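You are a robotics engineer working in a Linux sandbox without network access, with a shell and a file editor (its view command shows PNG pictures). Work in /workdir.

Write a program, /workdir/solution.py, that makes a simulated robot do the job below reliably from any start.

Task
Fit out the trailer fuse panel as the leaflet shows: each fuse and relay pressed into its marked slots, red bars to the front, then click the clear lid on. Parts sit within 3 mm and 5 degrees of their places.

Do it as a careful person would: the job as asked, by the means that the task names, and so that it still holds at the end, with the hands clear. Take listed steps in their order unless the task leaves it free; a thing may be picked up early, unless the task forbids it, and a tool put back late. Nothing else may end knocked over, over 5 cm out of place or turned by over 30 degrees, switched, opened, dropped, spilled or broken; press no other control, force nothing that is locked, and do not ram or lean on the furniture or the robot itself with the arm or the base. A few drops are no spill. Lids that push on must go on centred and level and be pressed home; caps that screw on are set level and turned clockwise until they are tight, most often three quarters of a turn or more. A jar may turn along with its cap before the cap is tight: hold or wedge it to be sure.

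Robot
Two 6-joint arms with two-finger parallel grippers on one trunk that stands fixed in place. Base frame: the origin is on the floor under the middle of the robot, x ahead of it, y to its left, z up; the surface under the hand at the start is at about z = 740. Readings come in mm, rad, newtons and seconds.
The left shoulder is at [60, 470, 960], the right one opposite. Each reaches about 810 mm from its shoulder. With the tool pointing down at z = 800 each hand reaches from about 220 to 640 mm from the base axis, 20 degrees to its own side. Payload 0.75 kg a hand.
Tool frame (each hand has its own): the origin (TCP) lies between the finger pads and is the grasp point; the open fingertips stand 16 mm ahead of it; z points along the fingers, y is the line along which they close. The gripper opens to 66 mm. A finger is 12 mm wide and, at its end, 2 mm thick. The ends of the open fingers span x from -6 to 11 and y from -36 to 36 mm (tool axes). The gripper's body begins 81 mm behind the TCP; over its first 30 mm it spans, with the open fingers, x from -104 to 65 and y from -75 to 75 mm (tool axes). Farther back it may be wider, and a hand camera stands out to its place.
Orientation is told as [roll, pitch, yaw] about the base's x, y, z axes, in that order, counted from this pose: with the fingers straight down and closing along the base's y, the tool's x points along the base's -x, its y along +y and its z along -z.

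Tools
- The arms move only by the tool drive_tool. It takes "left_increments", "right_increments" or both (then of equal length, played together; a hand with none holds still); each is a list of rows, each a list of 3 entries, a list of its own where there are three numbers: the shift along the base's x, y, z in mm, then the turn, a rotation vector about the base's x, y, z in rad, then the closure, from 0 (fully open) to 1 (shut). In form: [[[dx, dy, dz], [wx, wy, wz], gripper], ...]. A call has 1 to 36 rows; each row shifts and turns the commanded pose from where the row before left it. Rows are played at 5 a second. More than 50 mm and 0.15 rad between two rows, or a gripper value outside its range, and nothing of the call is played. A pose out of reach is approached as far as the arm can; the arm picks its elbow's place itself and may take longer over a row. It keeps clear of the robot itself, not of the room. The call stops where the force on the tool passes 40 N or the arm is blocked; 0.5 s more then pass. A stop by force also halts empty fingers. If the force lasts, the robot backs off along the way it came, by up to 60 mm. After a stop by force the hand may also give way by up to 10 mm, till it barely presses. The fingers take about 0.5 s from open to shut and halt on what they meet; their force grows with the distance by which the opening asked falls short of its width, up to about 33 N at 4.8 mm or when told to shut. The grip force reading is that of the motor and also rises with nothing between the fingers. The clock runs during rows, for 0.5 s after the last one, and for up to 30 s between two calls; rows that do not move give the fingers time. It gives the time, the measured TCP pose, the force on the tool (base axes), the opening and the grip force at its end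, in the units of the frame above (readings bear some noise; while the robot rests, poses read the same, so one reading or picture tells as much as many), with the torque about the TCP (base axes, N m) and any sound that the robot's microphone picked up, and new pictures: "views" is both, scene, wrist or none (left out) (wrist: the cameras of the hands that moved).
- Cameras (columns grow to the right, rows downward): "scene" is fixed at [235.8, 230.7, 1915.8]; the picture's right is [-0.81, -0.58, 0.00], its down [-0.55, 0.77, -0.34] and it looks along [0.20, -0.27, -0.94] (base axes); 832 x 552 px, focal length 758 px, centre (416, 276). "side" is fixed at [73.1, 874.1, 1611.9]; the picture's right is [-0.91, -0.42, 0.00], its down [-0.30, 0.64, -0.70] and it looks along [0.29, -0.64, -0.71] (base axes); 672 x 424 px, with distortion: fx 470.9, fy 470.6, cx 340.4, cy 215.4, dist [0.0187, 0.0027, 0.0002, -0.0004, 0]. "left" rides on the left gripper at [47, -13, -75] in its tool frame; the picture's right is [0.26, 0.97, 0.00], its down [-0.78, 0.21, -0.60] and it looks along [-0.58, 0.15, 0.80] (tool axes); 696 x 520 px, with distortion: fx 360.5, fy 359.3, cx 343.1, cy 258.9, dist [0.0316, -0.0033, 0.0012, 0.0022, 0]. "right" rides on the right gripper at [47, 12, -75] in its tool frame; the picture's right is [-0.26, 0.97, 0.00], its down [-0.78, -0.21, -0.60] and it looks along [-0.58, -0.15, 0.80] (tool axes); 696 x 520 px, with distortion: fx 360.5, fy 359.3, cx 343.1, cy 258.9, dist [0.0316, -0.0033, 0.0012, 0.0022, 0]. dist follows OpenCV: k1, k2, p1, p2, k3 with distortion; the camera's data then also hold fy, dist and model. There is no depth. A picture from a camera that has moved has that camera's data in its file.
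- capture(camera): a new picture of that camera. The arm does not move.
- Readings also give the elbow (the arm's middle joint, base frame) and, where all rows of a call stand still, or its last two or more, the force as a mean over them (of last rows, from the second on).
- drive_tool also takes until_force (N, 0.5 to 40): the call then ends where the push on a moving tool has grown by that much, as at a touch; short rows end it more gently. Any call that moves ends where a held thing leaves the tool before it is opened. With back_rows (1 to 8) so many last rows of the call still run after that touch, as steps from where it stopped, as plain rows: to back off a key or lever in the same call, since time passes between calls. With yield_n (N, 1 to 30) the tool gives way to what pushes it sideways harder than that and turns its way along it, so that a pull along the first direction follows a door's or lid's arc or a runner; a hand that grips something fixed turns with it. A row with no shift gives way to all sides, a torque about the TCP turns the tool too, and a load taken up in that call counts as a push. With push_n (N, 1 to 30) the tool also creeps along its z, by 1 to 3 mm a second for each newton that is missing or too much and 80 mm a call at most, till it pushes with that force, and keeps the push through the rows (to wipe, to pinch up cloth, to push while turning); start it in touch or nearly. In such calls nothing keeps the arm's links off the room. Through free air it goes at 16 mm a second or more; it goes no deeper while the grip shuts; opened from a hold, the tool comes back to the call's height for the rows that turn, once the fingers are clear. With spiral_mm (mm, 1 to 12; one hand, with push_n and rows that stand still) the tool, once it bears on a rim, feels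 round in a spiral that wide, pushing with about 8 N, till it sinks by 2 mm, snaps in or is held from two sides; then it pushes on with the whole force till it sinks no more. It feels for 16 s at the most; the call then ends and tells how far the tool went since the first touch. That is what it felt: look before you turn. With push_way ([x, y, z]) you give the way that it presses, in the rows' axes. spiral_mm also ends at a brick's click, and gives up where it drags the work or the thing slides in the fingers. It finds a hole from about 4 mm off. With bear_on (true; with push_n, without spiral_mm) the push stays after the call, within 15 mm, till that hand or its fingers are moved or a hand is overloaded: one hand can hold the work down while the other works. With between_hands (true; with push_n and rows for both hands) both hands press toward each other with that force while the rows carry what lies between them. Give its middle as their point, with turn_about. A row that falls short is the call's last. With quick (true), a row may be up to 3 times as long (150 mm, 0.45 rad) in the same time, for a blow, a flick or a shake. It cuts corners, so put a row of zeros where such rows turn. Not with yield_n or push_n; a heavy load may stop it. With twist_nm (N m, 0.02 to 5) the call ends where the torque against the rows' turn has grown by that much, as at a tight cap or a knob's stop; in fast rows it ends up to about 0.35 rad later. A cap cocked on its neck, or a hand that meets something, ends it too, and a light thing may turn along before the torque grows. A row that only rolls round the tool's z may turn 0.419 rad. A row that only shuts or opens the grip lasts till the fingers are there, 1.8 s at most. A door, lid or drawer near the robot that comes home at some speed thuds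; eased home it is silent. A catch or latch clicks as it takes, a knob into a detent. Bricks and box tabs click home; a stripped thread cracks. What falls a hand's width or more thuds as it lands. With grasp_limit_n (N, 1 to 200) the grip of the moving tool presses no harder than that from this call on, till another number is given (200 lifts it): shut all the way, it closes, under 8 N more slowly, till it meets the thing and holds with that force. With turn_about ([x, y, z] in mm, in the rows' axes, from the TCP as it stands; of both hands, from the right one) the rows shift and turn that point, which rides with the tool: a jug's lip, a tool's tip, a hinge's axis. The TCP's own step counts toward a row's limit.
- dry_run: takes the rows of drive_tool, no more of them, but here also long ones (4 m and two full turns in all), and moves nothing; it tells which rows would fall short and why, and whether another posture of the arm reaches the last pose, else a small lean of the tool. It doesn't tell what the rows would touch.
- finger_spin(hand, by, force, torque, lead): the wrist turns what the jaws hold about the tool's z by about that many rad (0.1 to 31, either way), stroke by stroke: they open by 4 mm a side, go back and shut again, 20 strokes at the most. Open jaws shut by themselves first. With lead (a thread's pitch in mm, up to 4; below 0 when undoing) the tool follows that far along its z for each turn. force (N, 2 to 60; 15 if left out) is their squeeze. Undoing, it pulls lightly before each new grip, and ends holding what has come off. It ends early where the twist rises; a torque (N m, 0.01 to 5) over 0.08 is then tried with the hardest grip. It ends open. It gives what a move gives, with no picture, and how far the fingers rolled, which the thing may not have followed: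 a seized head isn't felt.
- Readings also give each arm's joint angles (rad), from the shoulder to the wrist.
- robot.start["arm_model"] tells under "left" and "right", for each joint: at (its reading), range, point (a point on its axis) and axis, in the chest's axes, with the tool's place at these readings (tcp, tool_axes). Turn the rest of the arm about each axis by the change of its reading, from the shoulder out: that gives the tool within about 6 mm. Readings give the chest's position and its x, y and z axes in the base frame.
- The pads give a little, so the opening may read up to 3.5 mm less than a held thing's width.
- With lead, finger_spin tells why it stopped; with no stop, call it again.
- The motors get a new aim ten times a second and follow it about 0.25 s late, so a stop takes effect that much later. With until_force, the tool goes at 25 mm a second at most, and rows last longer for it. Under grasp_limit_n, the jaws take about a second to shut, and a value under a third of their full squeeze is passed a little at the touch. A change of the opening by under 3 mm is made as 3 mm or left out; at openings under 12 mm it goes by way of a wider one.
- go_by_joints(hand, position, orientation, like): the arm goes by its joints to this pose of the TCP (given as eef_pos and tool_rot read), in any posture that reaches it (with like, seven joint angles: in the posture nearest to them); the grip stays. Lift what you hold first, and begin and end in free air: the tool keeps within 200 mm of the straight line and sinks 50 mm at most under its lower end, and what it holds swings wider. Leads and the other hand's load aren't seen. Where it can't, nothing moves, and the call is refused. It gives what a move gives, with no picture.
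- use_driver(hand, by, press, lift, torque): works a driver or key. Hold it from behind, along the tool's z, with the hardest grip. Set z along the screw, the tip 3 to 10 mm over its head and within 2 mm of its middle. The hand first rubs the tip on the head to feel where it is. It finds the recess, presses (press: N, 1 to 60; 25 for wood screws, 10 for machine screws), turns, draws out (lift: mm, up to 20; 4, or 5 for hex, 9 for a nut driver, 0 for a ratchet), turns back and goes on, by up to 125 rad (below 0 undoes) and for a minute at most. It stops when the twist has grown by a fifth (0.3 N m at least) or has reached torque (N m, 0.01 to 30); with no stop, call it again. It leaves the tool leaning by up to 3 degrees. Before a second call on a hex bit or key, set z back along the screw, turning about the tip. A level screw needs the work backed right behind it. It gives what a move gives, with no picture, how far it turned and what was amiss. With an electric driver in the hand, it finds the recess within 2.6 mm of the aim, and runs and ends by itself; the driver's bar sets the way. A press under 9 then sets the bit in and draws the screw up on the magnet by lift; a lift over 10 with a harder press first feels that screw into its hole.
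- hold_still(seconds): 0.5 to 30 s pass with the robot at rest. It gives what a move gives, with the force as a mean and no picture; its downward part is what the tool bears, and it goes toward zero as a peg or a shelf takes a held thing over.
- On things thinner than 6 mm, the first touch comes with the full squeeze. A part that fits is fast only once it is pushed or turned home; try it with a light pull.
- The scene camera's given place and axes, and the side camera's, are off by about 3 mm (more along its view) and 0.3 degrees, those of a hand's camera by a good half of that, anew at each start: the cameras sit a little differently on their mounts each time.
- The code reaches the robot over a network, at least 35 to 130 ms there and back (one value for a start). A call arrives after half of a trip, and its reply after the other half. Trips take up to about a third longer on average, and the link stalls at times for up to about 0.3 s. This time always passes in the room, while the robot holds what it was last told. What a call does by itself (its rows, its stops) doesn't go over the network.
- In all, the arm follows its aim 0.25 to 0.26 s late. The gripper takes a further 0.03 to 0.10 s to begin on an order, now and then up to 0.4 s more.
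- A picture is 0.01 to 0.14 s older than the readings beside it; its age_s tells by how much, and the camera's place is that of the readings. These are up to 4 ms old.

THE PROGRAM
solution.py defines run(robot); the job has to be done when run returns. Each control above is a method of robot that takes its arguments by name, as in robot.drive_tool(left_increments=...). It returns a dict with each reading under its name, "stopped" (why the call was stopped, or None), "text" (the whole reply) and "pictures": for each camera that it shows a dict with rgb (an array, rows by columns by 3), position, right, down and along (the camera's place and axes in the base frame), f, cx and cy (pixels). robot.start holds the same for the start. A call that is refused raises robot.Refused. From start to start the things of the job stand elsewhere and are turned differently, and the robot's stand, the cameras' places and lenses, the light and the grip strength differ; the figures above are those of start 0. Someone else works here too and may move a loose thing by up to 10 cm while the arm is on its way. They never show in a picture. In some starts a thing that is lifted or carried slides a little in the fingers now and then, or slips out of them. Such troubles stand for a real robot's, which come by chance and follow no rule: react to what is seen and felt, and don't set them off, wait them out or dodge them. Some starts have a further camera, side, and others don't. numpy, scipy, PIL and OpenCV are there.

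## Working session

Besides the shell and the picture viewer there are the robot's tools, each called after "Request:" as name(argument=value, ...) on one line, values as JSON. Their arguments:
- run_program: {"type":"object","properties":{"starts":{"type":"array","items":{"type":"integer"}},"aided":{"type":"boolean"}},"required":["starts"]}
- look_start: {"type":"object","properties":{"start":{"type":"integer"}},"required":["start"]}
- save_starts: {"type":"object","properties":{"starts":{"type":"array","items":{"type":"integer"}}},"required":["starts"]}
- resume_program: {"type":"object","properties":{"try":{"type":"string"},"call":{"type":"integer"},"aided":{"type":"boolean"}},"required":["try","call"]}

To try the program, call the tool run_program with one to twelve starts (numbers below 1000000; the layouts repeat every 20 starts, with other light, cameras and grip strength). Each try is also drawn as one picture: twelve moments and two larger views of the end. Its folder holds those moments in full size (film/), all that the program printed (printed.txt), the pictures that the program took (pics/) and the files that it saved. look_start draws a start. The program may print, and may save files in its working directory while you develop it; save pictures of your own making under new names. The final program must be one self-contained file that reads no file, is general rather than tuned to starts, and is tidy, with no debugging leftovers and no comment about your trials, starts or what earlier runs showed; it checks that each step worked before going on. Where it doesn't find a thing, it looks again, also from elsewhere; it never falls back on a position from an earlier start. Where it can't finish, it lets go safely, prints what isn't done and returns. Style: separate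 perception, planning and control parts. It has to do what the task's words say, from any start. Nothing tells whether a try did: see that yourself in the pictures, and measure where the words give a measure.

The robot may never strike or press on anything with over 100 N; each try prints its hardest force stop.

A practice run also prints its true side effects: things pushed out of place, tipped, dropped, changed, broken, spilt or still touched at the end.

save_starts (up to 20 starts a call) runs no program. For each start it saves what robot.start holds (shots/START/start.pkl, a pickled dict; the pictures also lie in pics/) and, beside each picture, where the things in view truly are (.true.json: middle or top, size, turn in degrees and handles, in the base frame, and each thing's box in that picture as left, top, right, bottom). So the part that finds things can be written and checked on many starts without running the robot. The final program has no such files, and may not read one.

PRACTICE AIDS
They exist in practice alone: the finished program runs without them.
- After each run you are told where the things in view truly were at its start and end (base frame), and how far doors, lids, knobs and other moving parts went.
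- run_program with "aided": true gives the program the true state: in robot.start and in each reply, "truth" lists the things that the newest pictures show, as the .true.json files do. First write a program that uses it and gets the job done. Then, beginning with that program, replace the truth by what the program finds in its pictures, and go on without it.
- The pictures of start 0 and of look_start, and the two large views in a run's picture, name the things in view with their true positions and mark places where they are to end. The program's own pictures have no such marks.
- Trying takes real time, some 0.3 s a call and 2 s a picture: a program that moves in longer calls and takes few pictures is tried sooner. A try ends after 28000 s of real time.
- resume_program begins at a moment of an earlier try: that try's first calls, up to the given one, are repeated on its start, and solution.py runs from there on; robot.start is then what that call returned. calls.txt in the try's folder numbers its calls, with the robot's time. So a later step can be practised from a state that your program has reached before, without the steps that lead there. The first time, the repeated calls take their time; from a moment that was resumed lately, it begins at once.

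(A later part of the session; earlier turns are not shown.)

```bash
cd /workdir; ls; ls src dev runs; wc -l src/*.py dev/*.py; cat solution.py
```

```text
dev
pics
runs
shots
solution.py
src
start0
view
dev:
M005.npy
__pycache__
build.py
cal.pkl
cam.py
core.py
dbg.py
exp.py
kin.py
m.py
mont.py
o5.pkl
panels.pkl
shapefit.py
t1.py
t10.py
t11.py
t12.py
t13.py
t14.py
t15.py
t16.py
t17.py
t18.py
t19.py
t2.py
t20.py
t21.py
t22.py
t23.py
t24.py
t3.py
t4.py
t5.py
t6.py
t7.py
t8.py
t9.py
trk.py
x.py

runs:
002_start10
003_start3
004_start3
005_start3
006_start3
007_start3
008_start3
009_start3
010_start14
010_start16
010_start3
011_start3
012_start3
013_start3
014_start3
015_start3
016_start3
017_start3
018_start3
019_start3
020_start3

src:
a_geometry.py
b_things.py
c_vision.py
d_kinematics.py
e_calibration.py
g_arm.py
   153 src/a_geometry.py
    46 src/b_things.py
   213 src/c_vision.py
    74 src/d_kinematics.py
    66 src/e_calibration.py
    74 src/g_arm.py
     4 dev/build.py
    30 dev/cam.py
   624 dev/core.py
    35 dev/dbg.py
    38 dev/exp.py
    40 dev/kin.py
    18 dev/m.py
    17 dev/mont.py
    35 dev/shapefit.py
    23 dev/t1.py
    11 dev/t10.py
    11 dev/t11.py
    12 dev/t12.py
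    14 dev/t13.py
     8 dev/t14.py
    13 dev/t15.py
    13 dev/t16.py
    26 dev/t17.py
    15 dev/t18.py
     8 dev/t19.py
    28 dev/t2.py
    12 dev/t20.py
     7 dev/t21.py
    10 dev/t22.py
     6 dev/t23.py
    10 dev/t24.py
    18 dev/t3.py
    21 dev/t4.py
    19 dev/t5.py
    28 dev/t6.py
    18 dev/t7.py
    15 dev/t8.py
    21 dev/t9.py
    96 dev/trk.py
    56 dev/x.py
  1986 total
import sys
sys.path.insert(0,'/workdir/dev')
from x import *
def run(robot):
    try: main(Rec(robot))
    finally: dump()
def main(robot):
    C,A=setup(robot,(450,-30)); p=C.panel[:3,3]
    T=[t for t in robot.start['truth']]
    a=A['right']; orbit(a,C,'panel',p,(-30,10,50,90,130),(0,35),70,True)
    orbit(a,C,'STOP',(503,-225,786),(-20,30,75,120,170),(0,35),32)
    orbit(a,C,'TAIL',(378,-197,786),(150,100,50,0),(10,40),32)
    orbit(a,C,'lid',(297,2,800),(0,45,90,135),(-10,25),70)
    a.nudge([0,0,60]); park(a)
    for w in (66,45,27,9,0): a.grip(w); v=a.look(); VIEWS.append(('finger',a.side,a.joints,a.opening,a.reply['pictures'][a.side]))
    a=A['left']; orbit(a,C,'panel',p,(30,-10,-50,-90,-130),(0,35),70,True)
    orbit(a,C,'50',(426,200,782),(-150,-105,-60,-15,30),(0,35),30)
    orbit(a,C,'30',(385,178,782),(30,-30,-90),(10,40),30)
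    a.nudge([0,0,60]); park(a)
    for w in (66,45,27,9,0): a.grip(w); v=a.look(); VIEWS.append(('finger',a.side,a.joints,a.opening,a.reply['pictures'][a.side]))
    pickle.dump((C,VIEWS),open('views.pkl','wb')); print(C.state[:4],'\n',C.state[4:].reshape(4,6)*[[1e3]*6,D6,[1e3]*6,D6],len(VIEWS))
```

```bash
cd /workdir; cat src/a_geometry.py src/b_things.py src/c_vision.py
```

```text
"""Fits the relays, the fuses and the lid to the trailer fuse panel.

Lengths are in mm and angles in rad. A pose is a 4 x 4 matrix, in the base frame unless its name says otherwise.
"""
import itertools
from dataclasses import dataclass, field

import cv2
import numpy as np
from scipy.spatial import ConvexHull
from scipy.spatial.transform import Rotation

# ======================================================================================================================
# Geometry
# ======================================================================================================================
X, Y, Z = np.eye(3)
DEG = np.pi / 180


def frame(rotation=None, position=(0, 0, 0)):
    pose = np.eye(4)
    if rotation is not None:
        pose[:3, :3] = rotation
    pose[:3, 3] = position
    return pose


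def shift(x=0.0, y=0.0, z=0.0):
    return frame(position=(x, y, z))


def turn(axis, angle):
    return frame(Rotation.from_rotvec(np.multiply(axis, angle)).as_matrix())


def invert(pose):
    return frame(pose[:3, :3].T, -pose[:3, :3].T @ pose[:3, 3])


def place(pose, points):
    return np.asarray(points, float) @ pose[:3, :3].T + pose[:3, 3]


def from_vector(vector):
    return frame(Rotation.from_rotvec(vector[3:]).as_matrix(), vector[:3])


def to_vector(pose):
    return np.r_[pose[:3, 3], Rotation.from_matrix(pose[:3, :3]).as_rotvec()]


def difference(goal, start):
    """Shift and turn, in base axes, that lead from start to goal."""
    return np.r_[goal[:3, 3] - start[:3, 3], Rotation.from_matrix(goal[:3, :3] @ start[:3, :3].T).as_rotvec()]


def advance(pose, step):
    return frame(Rotation.from_rotvec(step[3:]).as_matrix() @ pose[:3, :3], pose[:3, 3] + step[:3])


def raised(pose, height):
    return shift(z=height) @ pose


def yaw_of(pose):
    return np.arctan2(pose[1, 0], pose[0, 0])


def tilt_of(pose):
    return np.arccos(np.clip(pose[2, 2], -1, 1))


def length(vector):
    return float(np.linalg.norm(vector))


def unit(vectors):
    return vectors / np.maximum(np.linalg.norm(vectors, axis=-1, keepdims=True), 1e-9)


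def box_corners(width, depth, bottom, top, bevel=0.0, at=(0, 0)):
    half = np.array([width, depth, top - bottom]) / 2
    signs = np.array(list(itertools.product((-1, 1), repeat=3)))
    insets = bevel * (1 - np.eye(3)) if bevel else np.zeros((1, 3))
    return np.vstack([signs * (half - inset) for inset in insets]) + [at[0], at[1], (bottom + top) / 2]


class Solid:
    """A convex body. Marks are coloured rectangles (x, y, width, depth, colour) on its top."""

    def __init__(self, corners, colour=(0, 0, 0), marks=(), outlined=True):
        self.corners = np.asarray(corners, float)
        self.colour = np.array(colour, float)
        self.outlined = outlined
        top = self.corners[:, 2].max()
        loop = np.array([(-1, -1), (1, -1), (1, 1), (-1, 1)]) / 2
        self.marks = [(np.c_[loop * (w, d) + (x, y), np.full(4, top)], np.array(c, float)) for x, y, w, d, c in marks]
        planes = ConvexHull(self.corners).equations
        self.planes = planes[np.unique(planes.round(3) + 0.0, axis=0, return_index=True)[1]]
        self.on_plane = np.abs(self.corners @ self.planes[:, :3].T + self.planes[:, 3]).T < 1e-3

    def edges(self):
        """Ends, and normals of the two faces, of each edge."""
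        for i, j in itertools.combinations(range(len(self.planes)), 2):
            ends = self.corners[self.on_plane[i] & self.on_plane[j]]
            if len(ends) == 2:
                yield ends[0], ends[1], self.planes[i, :3], self.planes[j, :3]

    def distance(self, points):
        """Distance of points from the body, negative inside; an underestimate off its edges."""
        return (points @ self.planes[:, :3].T + self.planes[:, 3]).max(axis=-1)

    def hides(self, points, eye):
        """Whether the body lies between each point and the eye."""
        height = points @ self.planes[:, :3].T + self.planes[:, 3] + 0.05
        slope = (eye - points) @ self.planes[:, :3].T
        crossing = -height / np.where(np.abs(slope) < 1e-9, 1e-9, slope)
        enter = np.where(slope < 0, crossing, 0).max(axis=1)
        leave = np.where(slope >= 0, crossing, 1).min(axis=1)
        return np.maximum(enter, 0) < leave


class Shape:
    """Solids in one frame, with points along their edges for matching to pictures."""

    def __init__(self, solids, spacing=2.0):
        self.solids = solids
        rows = []

        def sample(start, end, faces, contrast):
            span = length(end - start) - 1.6
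            count = int(round(span / spacing + 0.3))
            along = unit(end - start)
            for k in range(count):
                rows.append((start + along * (0.8 + (k + 0.5) * span / count), along, faces, contrast))

        for solid in solids:
            if solid.outlined:
                for start, end, *faces in solid.edges():
                    sample(start, end, faces, np.zeros(3))
            for index, (loop, colour) in enumerate(solid.marks):
                around = [c for other, c in solid.marks[:index] if (other[0] <= loop[0]).all() and (other[2] >= loop[2]).all()]
                for k in range(4):
                    sample(loop[k - 1], loop[k], (Z, Z), unit(colour - (around[-1] if around else solid.colour)))
        self.points, self.along, self.faces, self.contrast = (np.array(column) for column in zip(*rows))

    def visible(self, eye):
        facing = np.einsum("nij,nj->ni", self.faces, unit(eye - self.points)).max(axis=1) > 0.06
        for solid in self.solids:
            facing &= ~solid.hides(self.points, eye)
        return facing


# ======================================================================================================================
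# The things of the job
# ======================================================================================================================
# Their frames have x to the right, y to the back and z up. A part's origin is the middle of the face that it sits on.
TABLE_HEIGHT = 740.0
PANEL_HEIGHT = 30.0
BLOCK_HEIGHT = 20.0
TABLE_COLOUR, WOOD, STEEL = (205, 178, 155), (170, 125, 80), (150, 152, 160)
BLACK, DARK, WHITE, BAR_RED = (15, 15, 15), (60, 60, 62), (215, 210, 200), (205, 55, 55)


def relay_shape(colour, q=None):
    q = {**dict(w=27.36, b=1.1, h=25.86, z=2.6, rw=27.5, rh=3, bx=21.9, by=5.17, y=-9.75), **(q or {})}
    return Shape([Solid(box_corners(q['rw'], q['rw'], 0, q['rh']), (40, 38, 38)),
                  Solid(box_corners(q['w'], q['w'], q['z'], q['h'], q['b']), colour, [(0, q['y'], q['bx'], q['by'], BAR_RED)])])


def fuse_shape(colour, q=None):
    q = {**dict(w=28, d=7.5, cw=29.2, cd=8.9, z=18, h=21.6, b=0), **(q or {})}
    return Shape([Solid(box_corners(q['w'], q['d'], 0, q['z']), colour), Solid(box_corners(q['cw'], q['cd'], q['z'], q['h'], q['b']), colour)], 1.5)


RELAYS = {"TAIL": (52, (220, 215, 212)), "STOP": (0, (58, 92, 180)), "TURN": (-52, (140, 140, 150))}
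FUSES = {"50": (57, (214, 58, 58)), "40": (19, (234, 124, 52)), "30": (-19, (68, 168, 94)), "20": (-57, (232, 195, 52))}
RELAY_ROW, FUSE_ROW = 24.0, -21.0


def panel_shape():
    marks, slots = [], []
    for x, colour in RELAYS.values():
        marks.append((x, 1.7, 30, 11, colour))
        slots += [(x + dx, RELAY_ROW + dy, 3.9, 9.4) for dx, dy in ((-8.8, 0), (8.8, 0), (0, -7.2))]
        slots.append((x, RELAY_ROW + 8.85, 9.4, 3.9))
    for x, colour in FUSES.values():
        marks.append((x, -35.35, 24, 12, colour))
        slots += [(x + dx, FUSE_ROW, 11.1, 3.9) for dx in (-6.6, 6.6)]
    for x, y, width, depth in slots:
        marks += [(x, y, width, depth, WHITE), (x, y, width - 2, depth - 2, BLACK)]
    return Shape([Solid(box_corners(200, 130, -30, -27, at=(0, 8)), STEEL, outlined=False),
                  Solid(box_corners(170, 98, -27, -10), DARK, outlined=False),
                  Solid(box_corners(159, 87, -10, 0), DARK, marks, outlined=False)], 2.5)


PANEL = panel_shape()


# ======================================================================================================================
# Perception: matching shapes to pictures
# ======================================================================================================================
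class View:
    """A picture, its camera's pose, and the pixels that the hand does not cover."""

    def __init__(self, picture, pose=None):
        self.rgb = np.asarray(picture["rgb"]).astype(np.float32)
        self.focal = np.array([picture["f"], picture.get("fy", picture["f"])], float)
        self.centre = np.array([picture["cx"], picture["cy"]], float)
        self.lens = np.array(picture.get("dist", np.zeros(5)), float)
        if pose is None:
            axes = np.array([picture["right"], picture["down"], picture["along"]], float).T
            pose = frame(Rotation.from_matrix(axes).as_matrix(), picture["position"])
        self.pose = pose
        self.size = np.array(self.rgb.shape[1::-1])
        self.free = np.ones(self.rgb.shape[:2], np.uint8)
        smooth = cv2.GaussianBlur(self.rgb, (0, 0), 0.6)
        self.slopes = [cv2.Scharr(smooth, cv2.CV_32F, 1 - k, k, scale=1 / 32) for k in (0, 1)]

    def project(self, points):
        local = place(invert(self.pose), points)
        x, y = (local[..., k] / np.maximum(local[..., 2], 1.0) for k in (0, 1))
        k1, k2, p1, p2 = self.lens[:4]
        r2 = np.minimum(x * x + y * y, 4.0)
        gain = 1 + r2 * (k1 + r2 * k2)
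        return np.stack([x * gain + 2 * p1 * x * y + p2 * (r2 + 2 * x * x),
                         y * gain + 2 * p2 * x * y + p1 * (r2 + 2 * y * y)], axis=-1) * self.focal + self.centre

    def on_level(self, pixel, height):
        """Where a pixel's ray meets a level plane."""
        matrix = np.array([[self.focal[0], 0, self.centre[0]], [0, self.focal[1], self.centre[1]], [0, 0, 1]])
        ray = self.pose[:3, :3] @ np.r_[cv2.undistortPoints(np.array([[pixel]], float), matrix, self.lens)[0, 0], 1]
        return self.pose[:3, 3] + ray * (height - self.pose[2, 3]) / min(ray[2], -0.05)

    def scale_at(self, point):
        """Pixels per mm."""
        return self.focal[0] / max(place(invert(self.pose), point)[2], 30.0)

    def cover(self, corners, margin=5):
        """Leaves the outline of a convex body out of all matching."""
        outline = cv2.convexHull(self.project(corners).clip(-9000, 9000).astype(np.int32))
        cv2.fillConvexPoly(self.free, outline, 0)
        cv2.polylines(self.free, [outline], True, 0, 2 * margin)

    def shows(self, pixels):
        inside = ((pixels > 3) & (pixels < self.size - 4)).all(axis=-1)
        index = pixels.clip(0, self.size - 1).astype(int)
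        return inside & (self.free[index[..., 1], index[..., 0]] > 0)


def sample(image, pixels):
    grid = pixels.reshape(len(pixels), -1, 2).astype(np.float32)
    return cv2.remap(image, grid, None, cv2.INTER_LINEAR, borderMode=cv2.BORDER_REPLICATE).reshape(*pixels.shape[:-1], -1)


def sketch(view, things, origin, size, zoom):
    """Paints (shape, pose) pairs, the first undermost, as the camera would see them. Gives RGB and coverage."""
    canvas = np.zeros((2 * size[1], 2 * size[0], 4), np.uint8)

    def paint(points, colour):
        pixels = ((view.project(points) - origin + 0.5) * 2 * zoom - 0.5).clip(-9000, 9000)
        cv2.fillConvexPoly(canvas, cv2.convexHull((pixels * 16).astype(np.int32)), (*map(float, colour), 255), shift=4)

    for shape, pose in things:
        eye = place(invert(pose), view.pose[:3, 3])
        for solid in shape.solids:
            for plane, member in zip(solid.planes, solid.on_plane):
                if plane[:3] @ eye + plane[3] > 0:
                    paint(place(pose, solid.corners[member]), solid.colour * (0.72 + 0.28 * max(pose[2, :3] @ plane[:3], 0)))
            for loop, colour in solid.marks:
                if eye[2] > loop[0, 2]:
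                    paint(place(pose, loop), colour)
    small = cv2.resize(canvas.astype(np.float32), tuple(size), interpolation=cv2.INTER_AREA)
    return small[..., :3], (small[..., 3] > 254).astype(np.float32)


def colour_features(rgb):
    red, green, blue = np.moveaxis(np.sqrt(rgb + 8) * 16, -1, 0)
    return np.dstack([red - green, (red + green) / 2 - blue, (red + green + blue) / 8]).astype(np.float32)


def correlate(image, free, template, mask):
    """Normalised correlation over the pixels that both masks allow, lessened where these are few."""
    def slide(a, b):
        return cv2.matchTemplate(a, b, cv2.TM_CCORR)

    image = (image - image.mean(axis=(0, 1))) * free[..., None]
    template = (template - template[mask > 0].mean(axis=0)) * mask[..., None]
    count = np.maximum(slide(free, mask), 1)
    image_sum = np.dstack([slide(np.ascontiguousarray(image[..., k]), mask) for k in range(3)])
    template_sum = np.dstack([slide(free, np.ascontiguousarray(template[..., k])) for k in range(3)])
    product = slide(image, template) - (image_sum * template_sum).sum(axis=2) / count
    image_spread = slide((image ** 2).sum(axis=2), mask) - (image_sum ** 2).sum(axis=2) / count
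    template_spread = slide(free, (template ** 2).sum(axis=2)) - (template_sum ** 2).sum(axis=2) / count
    floor = 20 * mask.sum()
    score = product / np.sqrt(np.maximum(image_spread, floor) * np.maximum(template_spread, floor))
    return score * np.minimum(count / (0.3 * mask.sum()), 1)


def search(view, things, poses, radius, detail):
    """Slides each pose over its level, up to radius, and gives the best (score, pose).

    things are (shape, offset from the pose); detail is the number of pixels per mm to match with.
    """
    start = poses[0][:3, 3]
    scale = view.scale_at(start)
    zoom = 1 / max(1, round(scale / detail))
    corners = np.vstack([place(offset, solid.corners) for shape, offset in things for solid in shape.solids])
    reach = int(np.ceil(radius * scale * zoom)) + 1
    cell = round(1 / zoom)
    crop = view.size // cell
    image, free = (cv2.resize(a[:crop[1] * cell, :crop[0] * cell], tuple(crop), interpolation=cv2.INTER_AREA)
                   for a in (view.rgb, view.free.astype(np.float32)))
    pad = ((2 * reach,) * 2,) * 2
    image = np.pad(colour_features(image), (*pad, (0, 0)), mode="edge")
    free = np.pad((free > 0.99).astype(np.float32), pad)
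    best = (0.0, poses[0])
    for pose in poses:
        pixels = view.project(place(pose, corners)) * zoom
        low = np.floor(pixels.min(axis=0)).clip(-reach, crop + reach).astype(int)
        high = np.ceil(pixels.max(axis=0)).clip(-reach, crop + reach).astype(int)
        if (high - low).min() < 5:
            continue
        template, mask = sketch(view, [(shape, pose @ offset) for shape, offset in things], low * cell, high - low, zoom)
        if mask.sum() < 20:
            continue
        window = np.s_[low[1] + reach:high[1] + 3 * reach, low[0] + reach:high[0] + 3 * reach]
        scores = correlate(image[window], free[window], colour_features(template), mask)
        _, score, _, peak = cv2.minMaxLoc(scores)
        if score > best[0]:
            pivot = view.on_level((low + high) / 2 * cell, pose[2, 3])
            moved = view.on_level(((low + high) / 2 + peak - reach) * cell, pose[2, 3])
            best = (score, shift(*(moved - pivot)) @ pose)
    return best


@dataclass
class Match:
    pose: np.ndarray
    information: np.ndarray  # what the picture alone tells of the pose, as an inverse covariance
    share: float  # of the edge points in view that lie on an edge of the picture
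    count: int


def edge_evidence(view, shape, pose, reach, others):
    """Per edge point in view: how it moves across its edge with the pose, and offsets and strengths of edges near it."""
    eye = view.pose[:3, 3]
    points = place(pose, shape.points)
    seen = shape.visible(place(invert(pose), eye)) & view.shows(view.project(points))
    for other, other_pose in others:
        back = invert(other_pose)
        for solid in other.solids:
            seen &= ~solid.hides(place(back, points), place(back, eye))
    if seen.sum() < 6:
        return None
    local, contrast = shape.points[seen], shape.contrast[seen]
    pixels = view.project(points[seen])
    along = unit(view.project(place(pose, local + 0.3 * shape.along[seen])) - pixels)
    across = along[:, ::-1] * (1, -1)
    steps = np.array([0.05] * 3 + [0.001] * 3)
    motion = np.stack([((view.project(place(pose @ from_vector(step), local)) - pixels) * across).sum(axis=1)
                       for step in np.diag(steps)], axis=1) / steps

    offsets = np.arange(-reach - 0.5, reach + 0.51, 0.5)
    grid = (pixels[:, None, None] + offsets[None, :, None, None] * across[:, None, None]
            + np.array([-1.5, 0, 1.5])[None, None, :, None] * along[:, None, None])
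    slope_x, slope_y = (sample(slope, grid).mean(axis=2) for slope in view.slopes)
    step = slope_x * across[:, None, :1] + slope_y * across[:, None, 1:]
    magnitude = np.linalg.norm(step, axis=2) + 1e-6
    straightness = magnitude ** 2 / ((slope_x ** 2 + slope_y ** 2).sum(axis=2) + 1e-6)
    expected = np.einsum("nsc,nc->ns", step, contrast).clip(0)
    strength = np.where(contrast.any(axis=1)[:, None], expected, magnitude)
    before, middle, after = strength[:, :-2], strength[:, 1:-1], strength[:, 2:]
    purity = (straightness * (strength / magnitude) ** 2)[:, 1:-1]
    weight = ((middle >= before) & (middle > after) & (middle > 1.5)) * purity * middle / (middle + 6)
    position = offsets[1:-1] + 0.25 * (before - after) / np.minimum(before - 2 * middle + after, -1e-6)
    strongest = np.argsort(-weight, axis=1)[:, :2 + int(reach // 3)]
    weight = np.take_along_axis(weight, strongest, axis=1)
    return motion, np.take_along_axis(position, strongest, axis=1).clip(-99, 99), weight, pixels


def align(view, shape, guess, spread, reach=8, others=(), start=None):
    """Fits a pose to the picture's edges; spread is the guess's covariance, in the shape's own axes."""
    prior = np.linalg.inv(spread if np.ndim(spread) == 2 else np.diag(np.square(spread)))
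    pose = guess if start is None else start
    random = np.random.default_rng(0)
    for reach, starts in ((reach, 80), (min(reach, 4), 30), (2, 1)):
        evidence = edge_evidence(view, shape, pose, reach, others)
        if evidence is None:
            return Match(guess, np.zeros((6, 6)), 0.0, 0)
        motion, position, weight, _ = evidence
        departure = to_vector(invert(guess) @ pose)
        scatter = np.linalg.inv(prior + motion.T @ motion / len(motion) / (0.35 * reach) ** 2)
        steps = random.standard_normal((starts, 6)) @ np.linalg.cholesky(scatter).T
        steps[0] = 0
        trust = 4 / np.sqrt(len(motion))
        for width in np.geomspace(max(0.3 * reach, 0.7), 0.6, 10):
            gaps = position - (steps @ motion.T)[..., None]
            fits = weight * np.exp(-0.5 * (gaps / width) ** 2)
            gap = np.take_along_axis(gaps, fits.argmax(axis=2)[..., None], axis=2)[..., 0]
            fit = fits.max(axis=2)
            pull = fit * trust / width ** 2
            information = (pull[:, None, :] * motion.T) @ motion + prior
            gradient = (pull * gap) @ motion - (departure + steps) @ prior
            steps = steps + np.linalg.solve(information, gradient[..., None])[..., 0]
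        total = departure + steps
        best = np.argmax(fit.sum(axis=1) * trust - 0.5 * ((total @ prior) * total).sum(axis=1))
        pose = pose @ from_vector(steps[best])
    good = (np.abs(gap[best]) < 0.9) & (fit[best] > 0.12)
    return Match(pose, information[best] - prior, float(good.mean()), int(good.sum()))
```

```bash
cd /workdir; cat src/d_kinematics.py src/e_calibration.py src/g_arm.py; cat dev/x.py dev/dbg.py dev/shapefit.py dev/build.py dev/m.py
```

```text
# ======================================================================================================================
# Planning: kinematics
# ======================================================================================================================
ELBOW_OFFSET, UPPER_ARM, FOREARM, HAND_LENGTH = 59.55, 300.0, 300.0, 199.75
SIDES = ("left", "right")
SHOULDERS = {"left": np.array([60.0, 470.0, 960.0]), "right": np.array([60.0, -470.0, 960.0])}
POINTING_DOWN = frame(np.diag([-1.0, 1.0, -1.0]))


def about_z(angle):
    c, s = np.cos(angle), np.sin(angle)
    return np.array([[c, -s, 0], [s, c, 0], [0, 0, 1.0]])


def about_y(angle):
    c, s = np.cos(angle), np.sin(angle)
    return np.array([[c, 0, s], [0, 1, 0], [-s, 0, c]])


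def forward(shoulder, joints):
    """Tool pose and Jacobian for the joints waist, shoulder, elbow, roll, pitch and spin."""
    turret = about_z(joints[0])
    upper = turret @ about_y(joints[1])
    fore = upper @ about_y(joints[2])
    rolled = fore @ about_z(joints[3])
    tool = rolled @ about_y(joints[4]) @ about_z(joints[5])
    elbow = shoulder + upper @ (ELBOW_OFFSET, 0, UPPER_ARM)
    wrist = elbow + FOREARM * fore[:, 2]
    tip = wrist + HAND_LENGTH * tool[:, 2]
    axes = np.array([Z, turret[:, 1], turret[:, 1], fore[:, 2], rolled[:, 1], tool[:, 2]])
    pivots = np.array([shoulder, shoulder, elbow, wrist, wrist, wrist])
    return frame(tool, tip), np.c_[np.cross(axes, tip - pivots), axes].T


def inverse(shoulder, pose):
    """Joints for a tool pose; a pose out of reach gives the stretched arm."""
    wrist = pose[:3, 3] - HAND_LENGTH * pose[:3, 2] - shoulder
    upper, kink = np.hypot(ELBOW_OFFSET, UPPER_ARM), np.arctan2(ELBOW_OFFSET, UPPER_ARM)
    bend = np.arccos(np.clip((wrist @ wrist - upper ** 2 - FOREARM ** 2) / (2 * upper * FOREARM), -1, 1))
    waist = np.arctan2(wrist[1], wrist[0])
    lift = (np.arctan2(np.hypot(*wrist[:2]), wrist[2]) - kink
            - np.arctan2(FOREARM * np.sin(bend), upper + FOREARM * np.cos(bend)))
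    hand = (about_z(waist) @ about_y(lift + bend + kink)).T @ pose[:3, :3]
    return np.array([waist, lift, bend + kink, np.arctan2(hand[1, 2], hand[0, 2]),
                     np.arccos(np.clip(hand[2, 2], -1, 1)), np.arctan2(hand[2, 1], -hand[2, 0])])


def hand_pose(position, yaw, lean=0.0):
    """The tool pointing down, turned by yaw, and leaning back toward its camera by lean."""
    return shift(*position) @ turn(Z, yaw) @ turn(Y, -lean) @ POINTING_DOWN


def read_pose(reply, side):
    rotation = Rotation.from_euler("xyz", reply[side + "_tool_rot"]).as_matrix()
    return frame(rotation, reply[side + "_eef_pos"]) @ POINTING_DOWN


def read_joints(reply, side):
    """The joint readings, refined by the finer reading of the tool's position."""
    joints = np.array(reply[side + "_joint angles"])[[0, 1, 3, 4, 5, 6]] * ([-1, 1, 1, -1, 1, -1] if side == "left" else 1)
    pose, jacobian = forward(SHOULDERS[side], joints)
    weighted = jacobian.T / np.square([0.12] * 3 + [0.002] * 3)
    error = difference(read_pose(reply, side), pose)
    return joints + np.linalg.solve(weighted @ jacobian + np.eye(6) / 0.0006 ** 2, weighted @ error)


FINGER = np.array([(x, y, z) for xs, y, z in (((-6, 11), 0, 16), ((-6, 11), 2, 16), ((-26, 26), 0, -50), ((-26, 26), 27, -45),
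                                              ((-26, 26), 0, -70), ((-26, 26), 27, -70)) for x in xs], float)


def finger_corners(opening):
    return [(FINGER + (0, opening / 2, 0)) * (1, sign, 1) for sign in (1, -1)]


# ======================================================================================================================
# Perception: where the hands and the panel truly are
# ======================================================================================================================
class Calibration:
    """A Kalman filter for the panel's place and, per hand, the errors of its joint readings and of its camera's mount."""

    PANEL_ERRORS = [5, 5, 1.5, 0.03]
    HAND_ERRORS = [0.015, 0.007, 0.007, 0.05, 0.02, 0.035] + [1.2, 1.2, 2.0, 0.004, 0.004, 0.004]
    UNEXPLAINED = np.diag(np.square([0.2, 0.2, 0.2, 0.0015, 0.0015, 0.0015]))
    BLOCKS = {"left": slice(4, 16), "right": slice(16, 28)}

    def __init__(self, start, panel):
        self.first_panel = panel
        self.given_mounts = {side: invert(read_pose(start, side)) @ View(start["pictures"][side]).pose for side in SIDES}
        self.state = np.zeros(28)
        self.covariance = np.diag(np.square(self.PANEL_ERRORS + 2 * self.HAND_ERRORS))

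    @property
    def panel(self):
        return shift(*self.state[:3]) @ self.first_panel @ turn(Z, self.state[3])

    def mount(self, side):
        return self.given_mounts[side] @ from_vector(self.state[self.BLOCKS[side]][6:])

    def tool(self, side, joints):
        return forward(SHOULDERS[side], joints + self.state[self.BLOCKS[side]][:6])[0]

    def joints_for(self, side, pose):
        """The joint readings at which the tool truly has this pose."""
        return inverse(SHOULDERS[side], pose) - self.state[self.BLOCKS[side]][:6]

    def panel_from_camera(self, side, joints):
        """The panel's pose in a camera's frame, and how that changes with the state."""
        state, poses = self.state, []
        for step in np.vstack([np.zeros(28), 1e-5 * np.eye(28)]):
            self.state = state + step
            poses.append(invert(self.tool(side, joints) @ self.mount(side)) @ self.panel)
        self.state = state
        return poses[0], np.array([to_vector(invert(poses[0]) @ pose) for pose in poses[1:]]).T / 1e-5

    def observe(self, side, joints, view, others=()):
        """Matches the panel in a hand's view, and learns from it if the match is good."""
        panel = self.panel
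        _, slope = self.panel_from_camera(side, joints)
        spread = slope @ self.covariance @ slope.T + self.UNEXPLAINED
        doubt = np.sqrt(np.diag(spread)[:2].sum())
        start = panel
        if doubt > 2.5:
            yaws = np.arange(-6, 7, 3) * DEG
            _, start = search(view, [(PANEL, np.eye(4))], [panel @ turn(Z, yaw) for yaw in yaws], 8 + 2.5 * doubt, 0.7)
        reach = int(np.clip(4 + 3 * doubt * view.scale_at(panel[:3, 3]), 5, 14))
        match = align(view, PANEL, panel, spread, reach, others, start)
        if match.count < 25 or match.share < 0.6:
            return None
        seen, before = invert(view.pose) @ match.pose, self.state
        for _ in range(3):
            expected, slope = self.panel_from_camera(side, joints)
            spread = slope @ self.covariance @ slope.T + self.UNEXPLAINED
            gain = self.covariance @ slope.T @ np.linalg.inv(spread)
            self.state = before + gain @ (to_vector(invert(expected) @ seen) + slope @ (self.state - before))
        remaining = np.linalg.inv(np.linalg.inv(spread) + match.information)
        self.covariance = self.covariance - gain @ (spread - remaining) @ gain.T
        view.pose = self.panel @ invert(seen)
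        return match


# ======================================================================================================================
# Control: one arm
# ======================================================================================================================
class Arm:
    """Keeps track of the commanded pose (the aim), which the soft joints follow only roughly."""

    def __init__(self, robot, side, calibration):
        self.robot, self.side, self.calibration = robot, side, calibration
        self.shoulder = SHOULDERS[side]
        self.read(robot.start)
        self.aim = read_pose(robot.start, side)
        self.closure = 0.0

    def read(self, reply):
        self.reply = reply
        self.joints = read_joints(reply, self.side)
        self.opening = reply[self.side + "_width"]
        self.force = np.array(reply.get(self.side + "_mean force", reply[self.side + "_ft_force"]), float)

    @property
    def pose(self):
        return self.calibration.tool(self.side, self.joints)

    def play(self, aims, views="none", **options):
        """Drives through aims, one a row. Gives False if the robot stopped on the way."""
        for first in range(0, len(aims), 36):
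            rows = []
            for aim in aims[first:first + 36]:
                step = difference(aim, self.aim)
                rows.append([step[:3].tolist(), step[3:].tolist(), self.closure])
                self.aim = aim
            self.read(self.robot.drive_tool(**{self.side + "_increments": rows}, views=views, **options))
            if self.reply["stopped"]:
                self.aim = read_pose(self.reply, self.side)
                return False
        return True

    def nudge(self, step, pace=25.0, rest=0, **options):
        """Moves the aim straight by a shift and turn, at pace mm a row."""
        step = np.r_[step, np.zeros(6 - len(step))]
        count = int(np.ceil(max(length(step[:3]) / pace, length(step[3:]) / 0.12, 1)))
        return self.play([advance(self.aim, step * min(k / count, 1)) for k in range(1, count + rest + 1)], **options)

    def aim_for(self, pose):
        return forward(self.shoulder, self.calibration.joints_for(self.side, pose))[0]

    def go(self, pose, **options):
        return self.nudge(difference(self.aim_for(pose), self.aim), **options)

    def swing(self, pose):
        """Goes to a distant pose by turning all joints evenly."""
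        first, last = inverse(self.shoulder, self.aim), self.calibration.joints_for(self.side, pose)
        path = [forward(self.shoulder, joints)[0] for joints in np.linspace(first, last, 9)]
        steps = np.array([difference(b, a) for a, b in zip(path, path[1:])])
        count = int(np.ceil(8 * max(np.linalg.norm(steps[:, :3], axis=1).max() / 35, np.linalg.norm(steps[:, 3:], axis=1).max() / 0.13)))
        return self.play([forward(self.shoulder, joints)[0] for joints in np.linspace(first, last, count + 2)[1:]])

    def grip(self, opening, **options):
        self.closure = float(np.clip(1 - opening / 66, 0, 1))
        return self.play([self.aim] * 4, **options)

    def look(self):
        self.play([self.aim], views="wrist")
        view = View(self.reply["pictures"][self.side], self.pose @ self.calibration.mount(self.side))
        for corners in finger_corners(self.opening + 2):
            view.cover(place(self.pose, corners))
        return view

    def axes(self):
        """Outward, around and up, as seen from the shoulder."""
        outward = np.array([np.cos(self.joints[0]), np.sin(self.joints[0]), 0])
        return np.array([outward, np.cross(Z, outward), Z])


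import sys, pickle
sys.path.insert(0,'/workdir/dev')
from dbg import *
import core
LOG=[]; PICS=[]
class Rec:
    def __init__(s,robot): s.r=robot; s.start=robot.start; s.Refused=robot.Refused; s.n=0; LOG.append(('start',{},dict(robot.start)))
    def __getattr__(s,name):
        def call(**kw):
            r=getattr(s.r,name)(**kw); s.n+=1; LOG.append((name,kw,dict(r)))
            extra=[l for l in r['text'].split('\n') if any(w in l.lower() for w in ('sound','click','thud','heard','slip','short','stopp'))]
            if r.get('stopped') or extra: print('   call',s.n,name,r.get('stopped'),extra)
            return r
        return call
def dump(): pickle.dump(LOG,open('log.pkl','wb'))
def snap(v,items,name,s=640,crop='auto',**k): cv2.imwrite(name+'.png',draw(v,items,s,crop,**k))
def setup(robot,c):
    C=Calibration(robot.start,shift(c[0],c[1],770)@turn(Z,-90*DEG)); A={h:Arm(robot,h,C) for h in SIDES}
    for h,sg in (('left',1),('right',-1)): A[h].swing(hand_pose((300,400*sg,1000),-30*sg*DEG))
    return C,A
def park(a): sg=1 if a.side=='left' else -1; a.swing(hand_pose((300,400*sg,1000),-30*sg*DEG))
def survey(a,C):
    sg=-1 if a.side=='left' else 1; p=C.panel[:3,3]
    for yaw,lean,z in ((0,10,110),(45,25,80),(100,15,70),(60,40,70)):
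        a.swing(hand_pose(p+(0,0,z)-turn(Z,sg*yaw*DEG)[:3,0]*30,sg*yaw*DEG,lean*DEG)); v=a.look(); p0=C.panel; m=C.observe(a.side,a.joints,v); print('survey',m and (round(m.share,2),to_vector(invert(p0)@m.pose)*D6))
def approach(a,goal,lead=(-5,5,14),tol=.4,n=12,verbose=False):
    B=a.axes(); lead=np.array(lead,float); L=lead@B
    a.go(advance(goal,np.r_[2.5*L,0,0,0])); e=difference(goal,a.pose); a.nudge(e+np.r_[1.5*L,0,0,0]); out=[]
    for i in range(n):
        e=difference(goal,a.pose); c=B@e[:3]; out.append(c); step=np.where(c*lead<0,c*.55,0)
        if i and (np.abs(step)<np.array([tol,tol,2*tol])*.55).all(): break
        a.nudge(step@B)
    print('approach',i,e*D6,*([' | '.join('%.1f %.1f %.1f'%tuple(c) for c in out)] if verbose else []))
def truth(r,name): return [t for t in r.get('truth',[]) if name in t['name']]
def grasp_frame(yaw,lean,z): return hand_pose((0,0,z),yaw,lean)
def in_tool(pose_in_tool,sd):
    "covariance in the part's axes from sd in tool axes"
    R=np.kron(np.eye(2),pose_in_tool[:3,:3]); return R.T@np.diag(np.square(sd))@R
def goj(a,q):
    T=forward(a.shoulder,q)[0]; rot=Rotation.from_matrix((T@POINTING_DOWN)[:3,:3]).as_euler('xyz')
    a.read(a.robot.go_by_joints(hand=a.side,position=T[:3,3].tolist(),orientation=rot.tolist())); a.aim=T
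def goj(a,q):
    T=forward(a.shoulder,q)[0]; rot=Rotation.from_matrix((T@POINTING_DOWN)[:3,:3]).as_euler('xyz')
    like=np.insert(q*([-1,1,1,-1,1,-1] if a.side=='left' else 1),2,0.)
    a.read(a.robot.go_by_joints(hand=a.side,position=T[:3,3].tolist(),orientation=rot.tolist(),like=like.tolist())); a.aim=T
def ok(a,T):
    q=inverse(a.shoulder,T); return q[1]<1.15 and q[2]>.45 and q[4]>.3 and abs(q[5])<2.9 and abs(q[3])<1.6 and length(difference(T,forward(a.shoulder,q)[0]))<.1
VIEWS=[]
def orbit(a,C,tag,p,yaws,leans,up,learn=False):
    for i,y in enumerate(yaws):
        for l in (leans if i%2==0 else leans[::-1]):
            T=hand_pose(np.add(p,(0,0,up)),y*DEG,l*DEG)
            if not ok(a,T): continue
            if length(difference(T,a.pose)[:3])>60: a.go(raised(a.pose,50)); a.swing(raised(T,50))
            a.swing(T); a.play([a.aim]*2); v=a.look(); m=C.observe(a.side,a.joints,v) if learn else None
            VIEWS.append((tag,a.side,a.joints,a.opening,a.reply['pictures'][a.side]))
import sys; sys.path.insert(0,'/workdir/dev')
import json, pickle, glob, os, time
import cv2, numpy as np
import core
from core import *
from m import mont
np.set_printoptions(suppress=True,linewidth=200,precision=2)
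def load(base):
    d=json.load(open(base+'.json')); d['rgb']=cv2.imread(base+'.png')[:,:,::-1].copy(); return d
def draw(v,items,s=2.,crop=None,gam=.7,text='',pad=25):
    im=((v.rgb[:,:,::-1]/255.)**gam*255); im[v.free==0]*=np.array([1,.8,.8]); im=im.astype(np.uint8); pts=[]
    for shape,pose in items:
        e=edge_evidence(v,shape,pose,2,())
        if e is None: continue
        _,pos,w,px=e; good=((np.abs(pos)<.9)&(w>.12)).any(1); pts.append((px,good))
    if crop=='auto' and pts:
        P=np.vstack([p for p,_ in pts]); c=(P.min(0)+P.max(0))/2; r=max(np.ptp(P,axis=0))/2+pad; o=c-r; s=s/(2*r); size=(int(round(2*r*s)),)*2
    else:
        if crop=='auto': s=s/im.shape[1]
        o=np.zeros(2); size=(int(im.shape[1]*s),int(im.shape[0]*s))
    im=cv2.warpAffine(im,np.array([[s,0,-o[0]*s],[0,s,-o[1]*s]]),size,flags=cv2.INTER_CUBIC)
    for px,good in pts:
        for p,g in zip(px,good): cv2.circle(im,tuple(np.round((p-o)*s*16).astype(int).tolist()),int(16*max(.7,min(1.6,s*.5))),(0,255,0) if g else (255,0,255),-1,cv2.LINE_AA,4)
    cv2.putText(im,text,(4,16),0,.55,(0,0,0),3); cv2.putText(im,text,(4,16),0,.55,(0,255,255),1)
    return im
def show(ims,cols,f='a'): mont(ims,f'/workdir/view/{f}.png',cols)
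import kin
FINGER_=np.array([(-6,0,16),(11,0,16),(-6,2,16),(11,2,16),(-26,0,-50),(26,0,-50),(-26,27,-45),(26,27,-45),(-26,0,-66),(26,0,-66),(-26,27,-66),(26,27,-66)],float)
def mount_of(s,h):
    st=pickle.load(open(f'/workdir/shots/{s}/start.pkl','rb')); return invert(frame(*kin.pose(st,h)[::-1]))@View(st['pictures'][h]).pose
def wview(r,h,M,pose=None):
    v=View(r['pictures'][h],pose); tool=v.pose@invert(M)
    for sg in (1,-1): v.cover(place(tool,(FINGER_+[0,r[h+'_width']/2+1,0])*[1,sg,1]))
    return v
D6=np.array([1,1,1,1/DEG,1/DEG,1/DEG])
from dbg import *
from scipy.optimize import least_squares
def verts(shape): return np.vstack([np.vstack([s.corners]+[l for l,_ in s.marks]) for s in shape.solids])
def bary(shape):
    V=verts(shape); W=np.zeros((len(shape.points),len(V)))
    for n,(p,t) in enumerate(zip(shape.points,shape.along)):
        d=V-p; s=d@t; on=np.linalg.norm(d-s[:,None]*t,axis=1)<1e-4
        a=np.flatnonzero(on&(s<0)); b=np.flatnonzero(on&(s>0)); a=a[s[a].argmax()]; b=b[s[b].argmin()]
        W[n,a]=s[b]/(s[b]-s[a]); W[n,b]=1-W[n,a]
    return W
def shapefit(make,q,free,obs,rounds=4,width=1.):
    """obs: dicts view, guess, spread, pose, arg"""
    q=dict(q)
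    for it in range(rounds):
        data=[]
        for o in obs:
            sh=make(o.get('arg'),q); m=align(o['view'],sh,o['guess'],o['spread'],o.get('reach',8) if it==0 else 4,start=o.get('pose')); o['pose']=m.pose; o['m']=m; o['shape']=sh; v=o['view']
            seen=sh.visible(place(invert(m.pose),v.pose[:3,3]))&v.shows(v.project(place(m.pose,sh.points)))
            _,pos,w,px=edge_evidence(v,sh,m.pose,3,()); k=(w*np.exp(-.5*(pos/1.5)**2)).argmax(1); r=np.arange(len(k))
            al=unit(v.project(place(m.pose,sh.points[seen]+.3*sh.along[seen]))-px); ac=al[:,::-1]*(1,-1)
            data.append((bary(sh)[seen],px+ac*pos[r,k][:,None],ac,w[r,k]))
        names=list(free); n=len(names); cache={}
        def res(x):
            key=tuple(x[:n])
            if key not in cache: cache[key]=verts(make(obs[0].get('arg'),{**q,**dict(zip(names,x[:n]))}))
            V=cache[key]; R=[(x[:n]-[free[k][0] for k in names])/[free[k][1] for k in names]]
            for i,(o,(W,t,ac,w)) in enumerate(zip(obs,data)):
                T=o['pose']@from_vector(x[n+6*i:n+6*i+6]); e=((o['view'].project(place(T,W@V))-t)*ac).sum(1)
                R+=[np.sqrt(w)*e/np.sqrt(1+(e/width)**2),to_vector(invert(o['guess'])@T)/o['spread']]
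            return np.concatenate(R)
        x=least_squares(res,np.r_[[q[k] for k in names],np.zeros(6*len(obs))],x_scale='jac',max_nfev=8,diff_step=None).x
        q.update(zip(names,x[:n]))
        for i,o in enumerate(obs): o['pose']=o['pose']@from_vector(x[n+6*i:n+6*i+6])
        print({k:round(float(v),2) for k,v in q.items()},np.mean([o['m'].share for o in obs]))
    return q
import glob,sys
src=''.join(open(f).read() for f in sorted(glob.glob('/workdir/src/*.py'))).rstrip()+'\n'
open('/workdir/dev/core.py','w').write(src)
if len(sys.argv)>1: open('/workdir/solution.py','w').write(src)
import sys, cv2, numpy as np, os
def mont(files,out,cols=2,scale=1.0,crop=None):
    ims=[]
    for f in files:
        im=cv2.imread(f) if isinstance(f,str) else f.copy()
        if crop: im=im[crop[1]:crop[3],crop[0]:crop[2]]
        if scale!=1: im=cv2.resize(im,None,fx=scale,fy=scale,interpolation=cv2.INTER_CUBIC if scale>1 else cv2.INTER_AREA)
        im=im.copy()
        if isinstance(f,str): cv2.putText(im,os.path.basename(f)[:-4],(5,18),0,.6,(255,0,255),2)
        ims.append(im)
    H=max(i.shape[0] for i in ims); W=max(i.shape[1] for i in ims)
    ims=[cv2.copyMakeBorder(i,0,H-i.shape[0],0,W-i.shape[1],cv2.BORDER_CONSTANT) for i in ims]
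    while len(ims)%cols: ims.append(np.zeros_like(ims[0]))
    cv2.imwrite(out,np.vstack([np.hstack(ims[i:i+cols]) for i in range(0,len(ims),cols)]))
if __name__=='__main__':
    d,cols,scale=sys.argv[1],int(sys.argv[2]),float(sys.argv[3])
    crop=[int(v) for v in os.environ['CROP'].split(',')] if 'CROP' in os.environ else None
    mont([f'{d}/{n}.png' for n in sys.argv[4:]],os.environ.get('OUT','/workdir/view/a.png'),cols,scale,crop)
```

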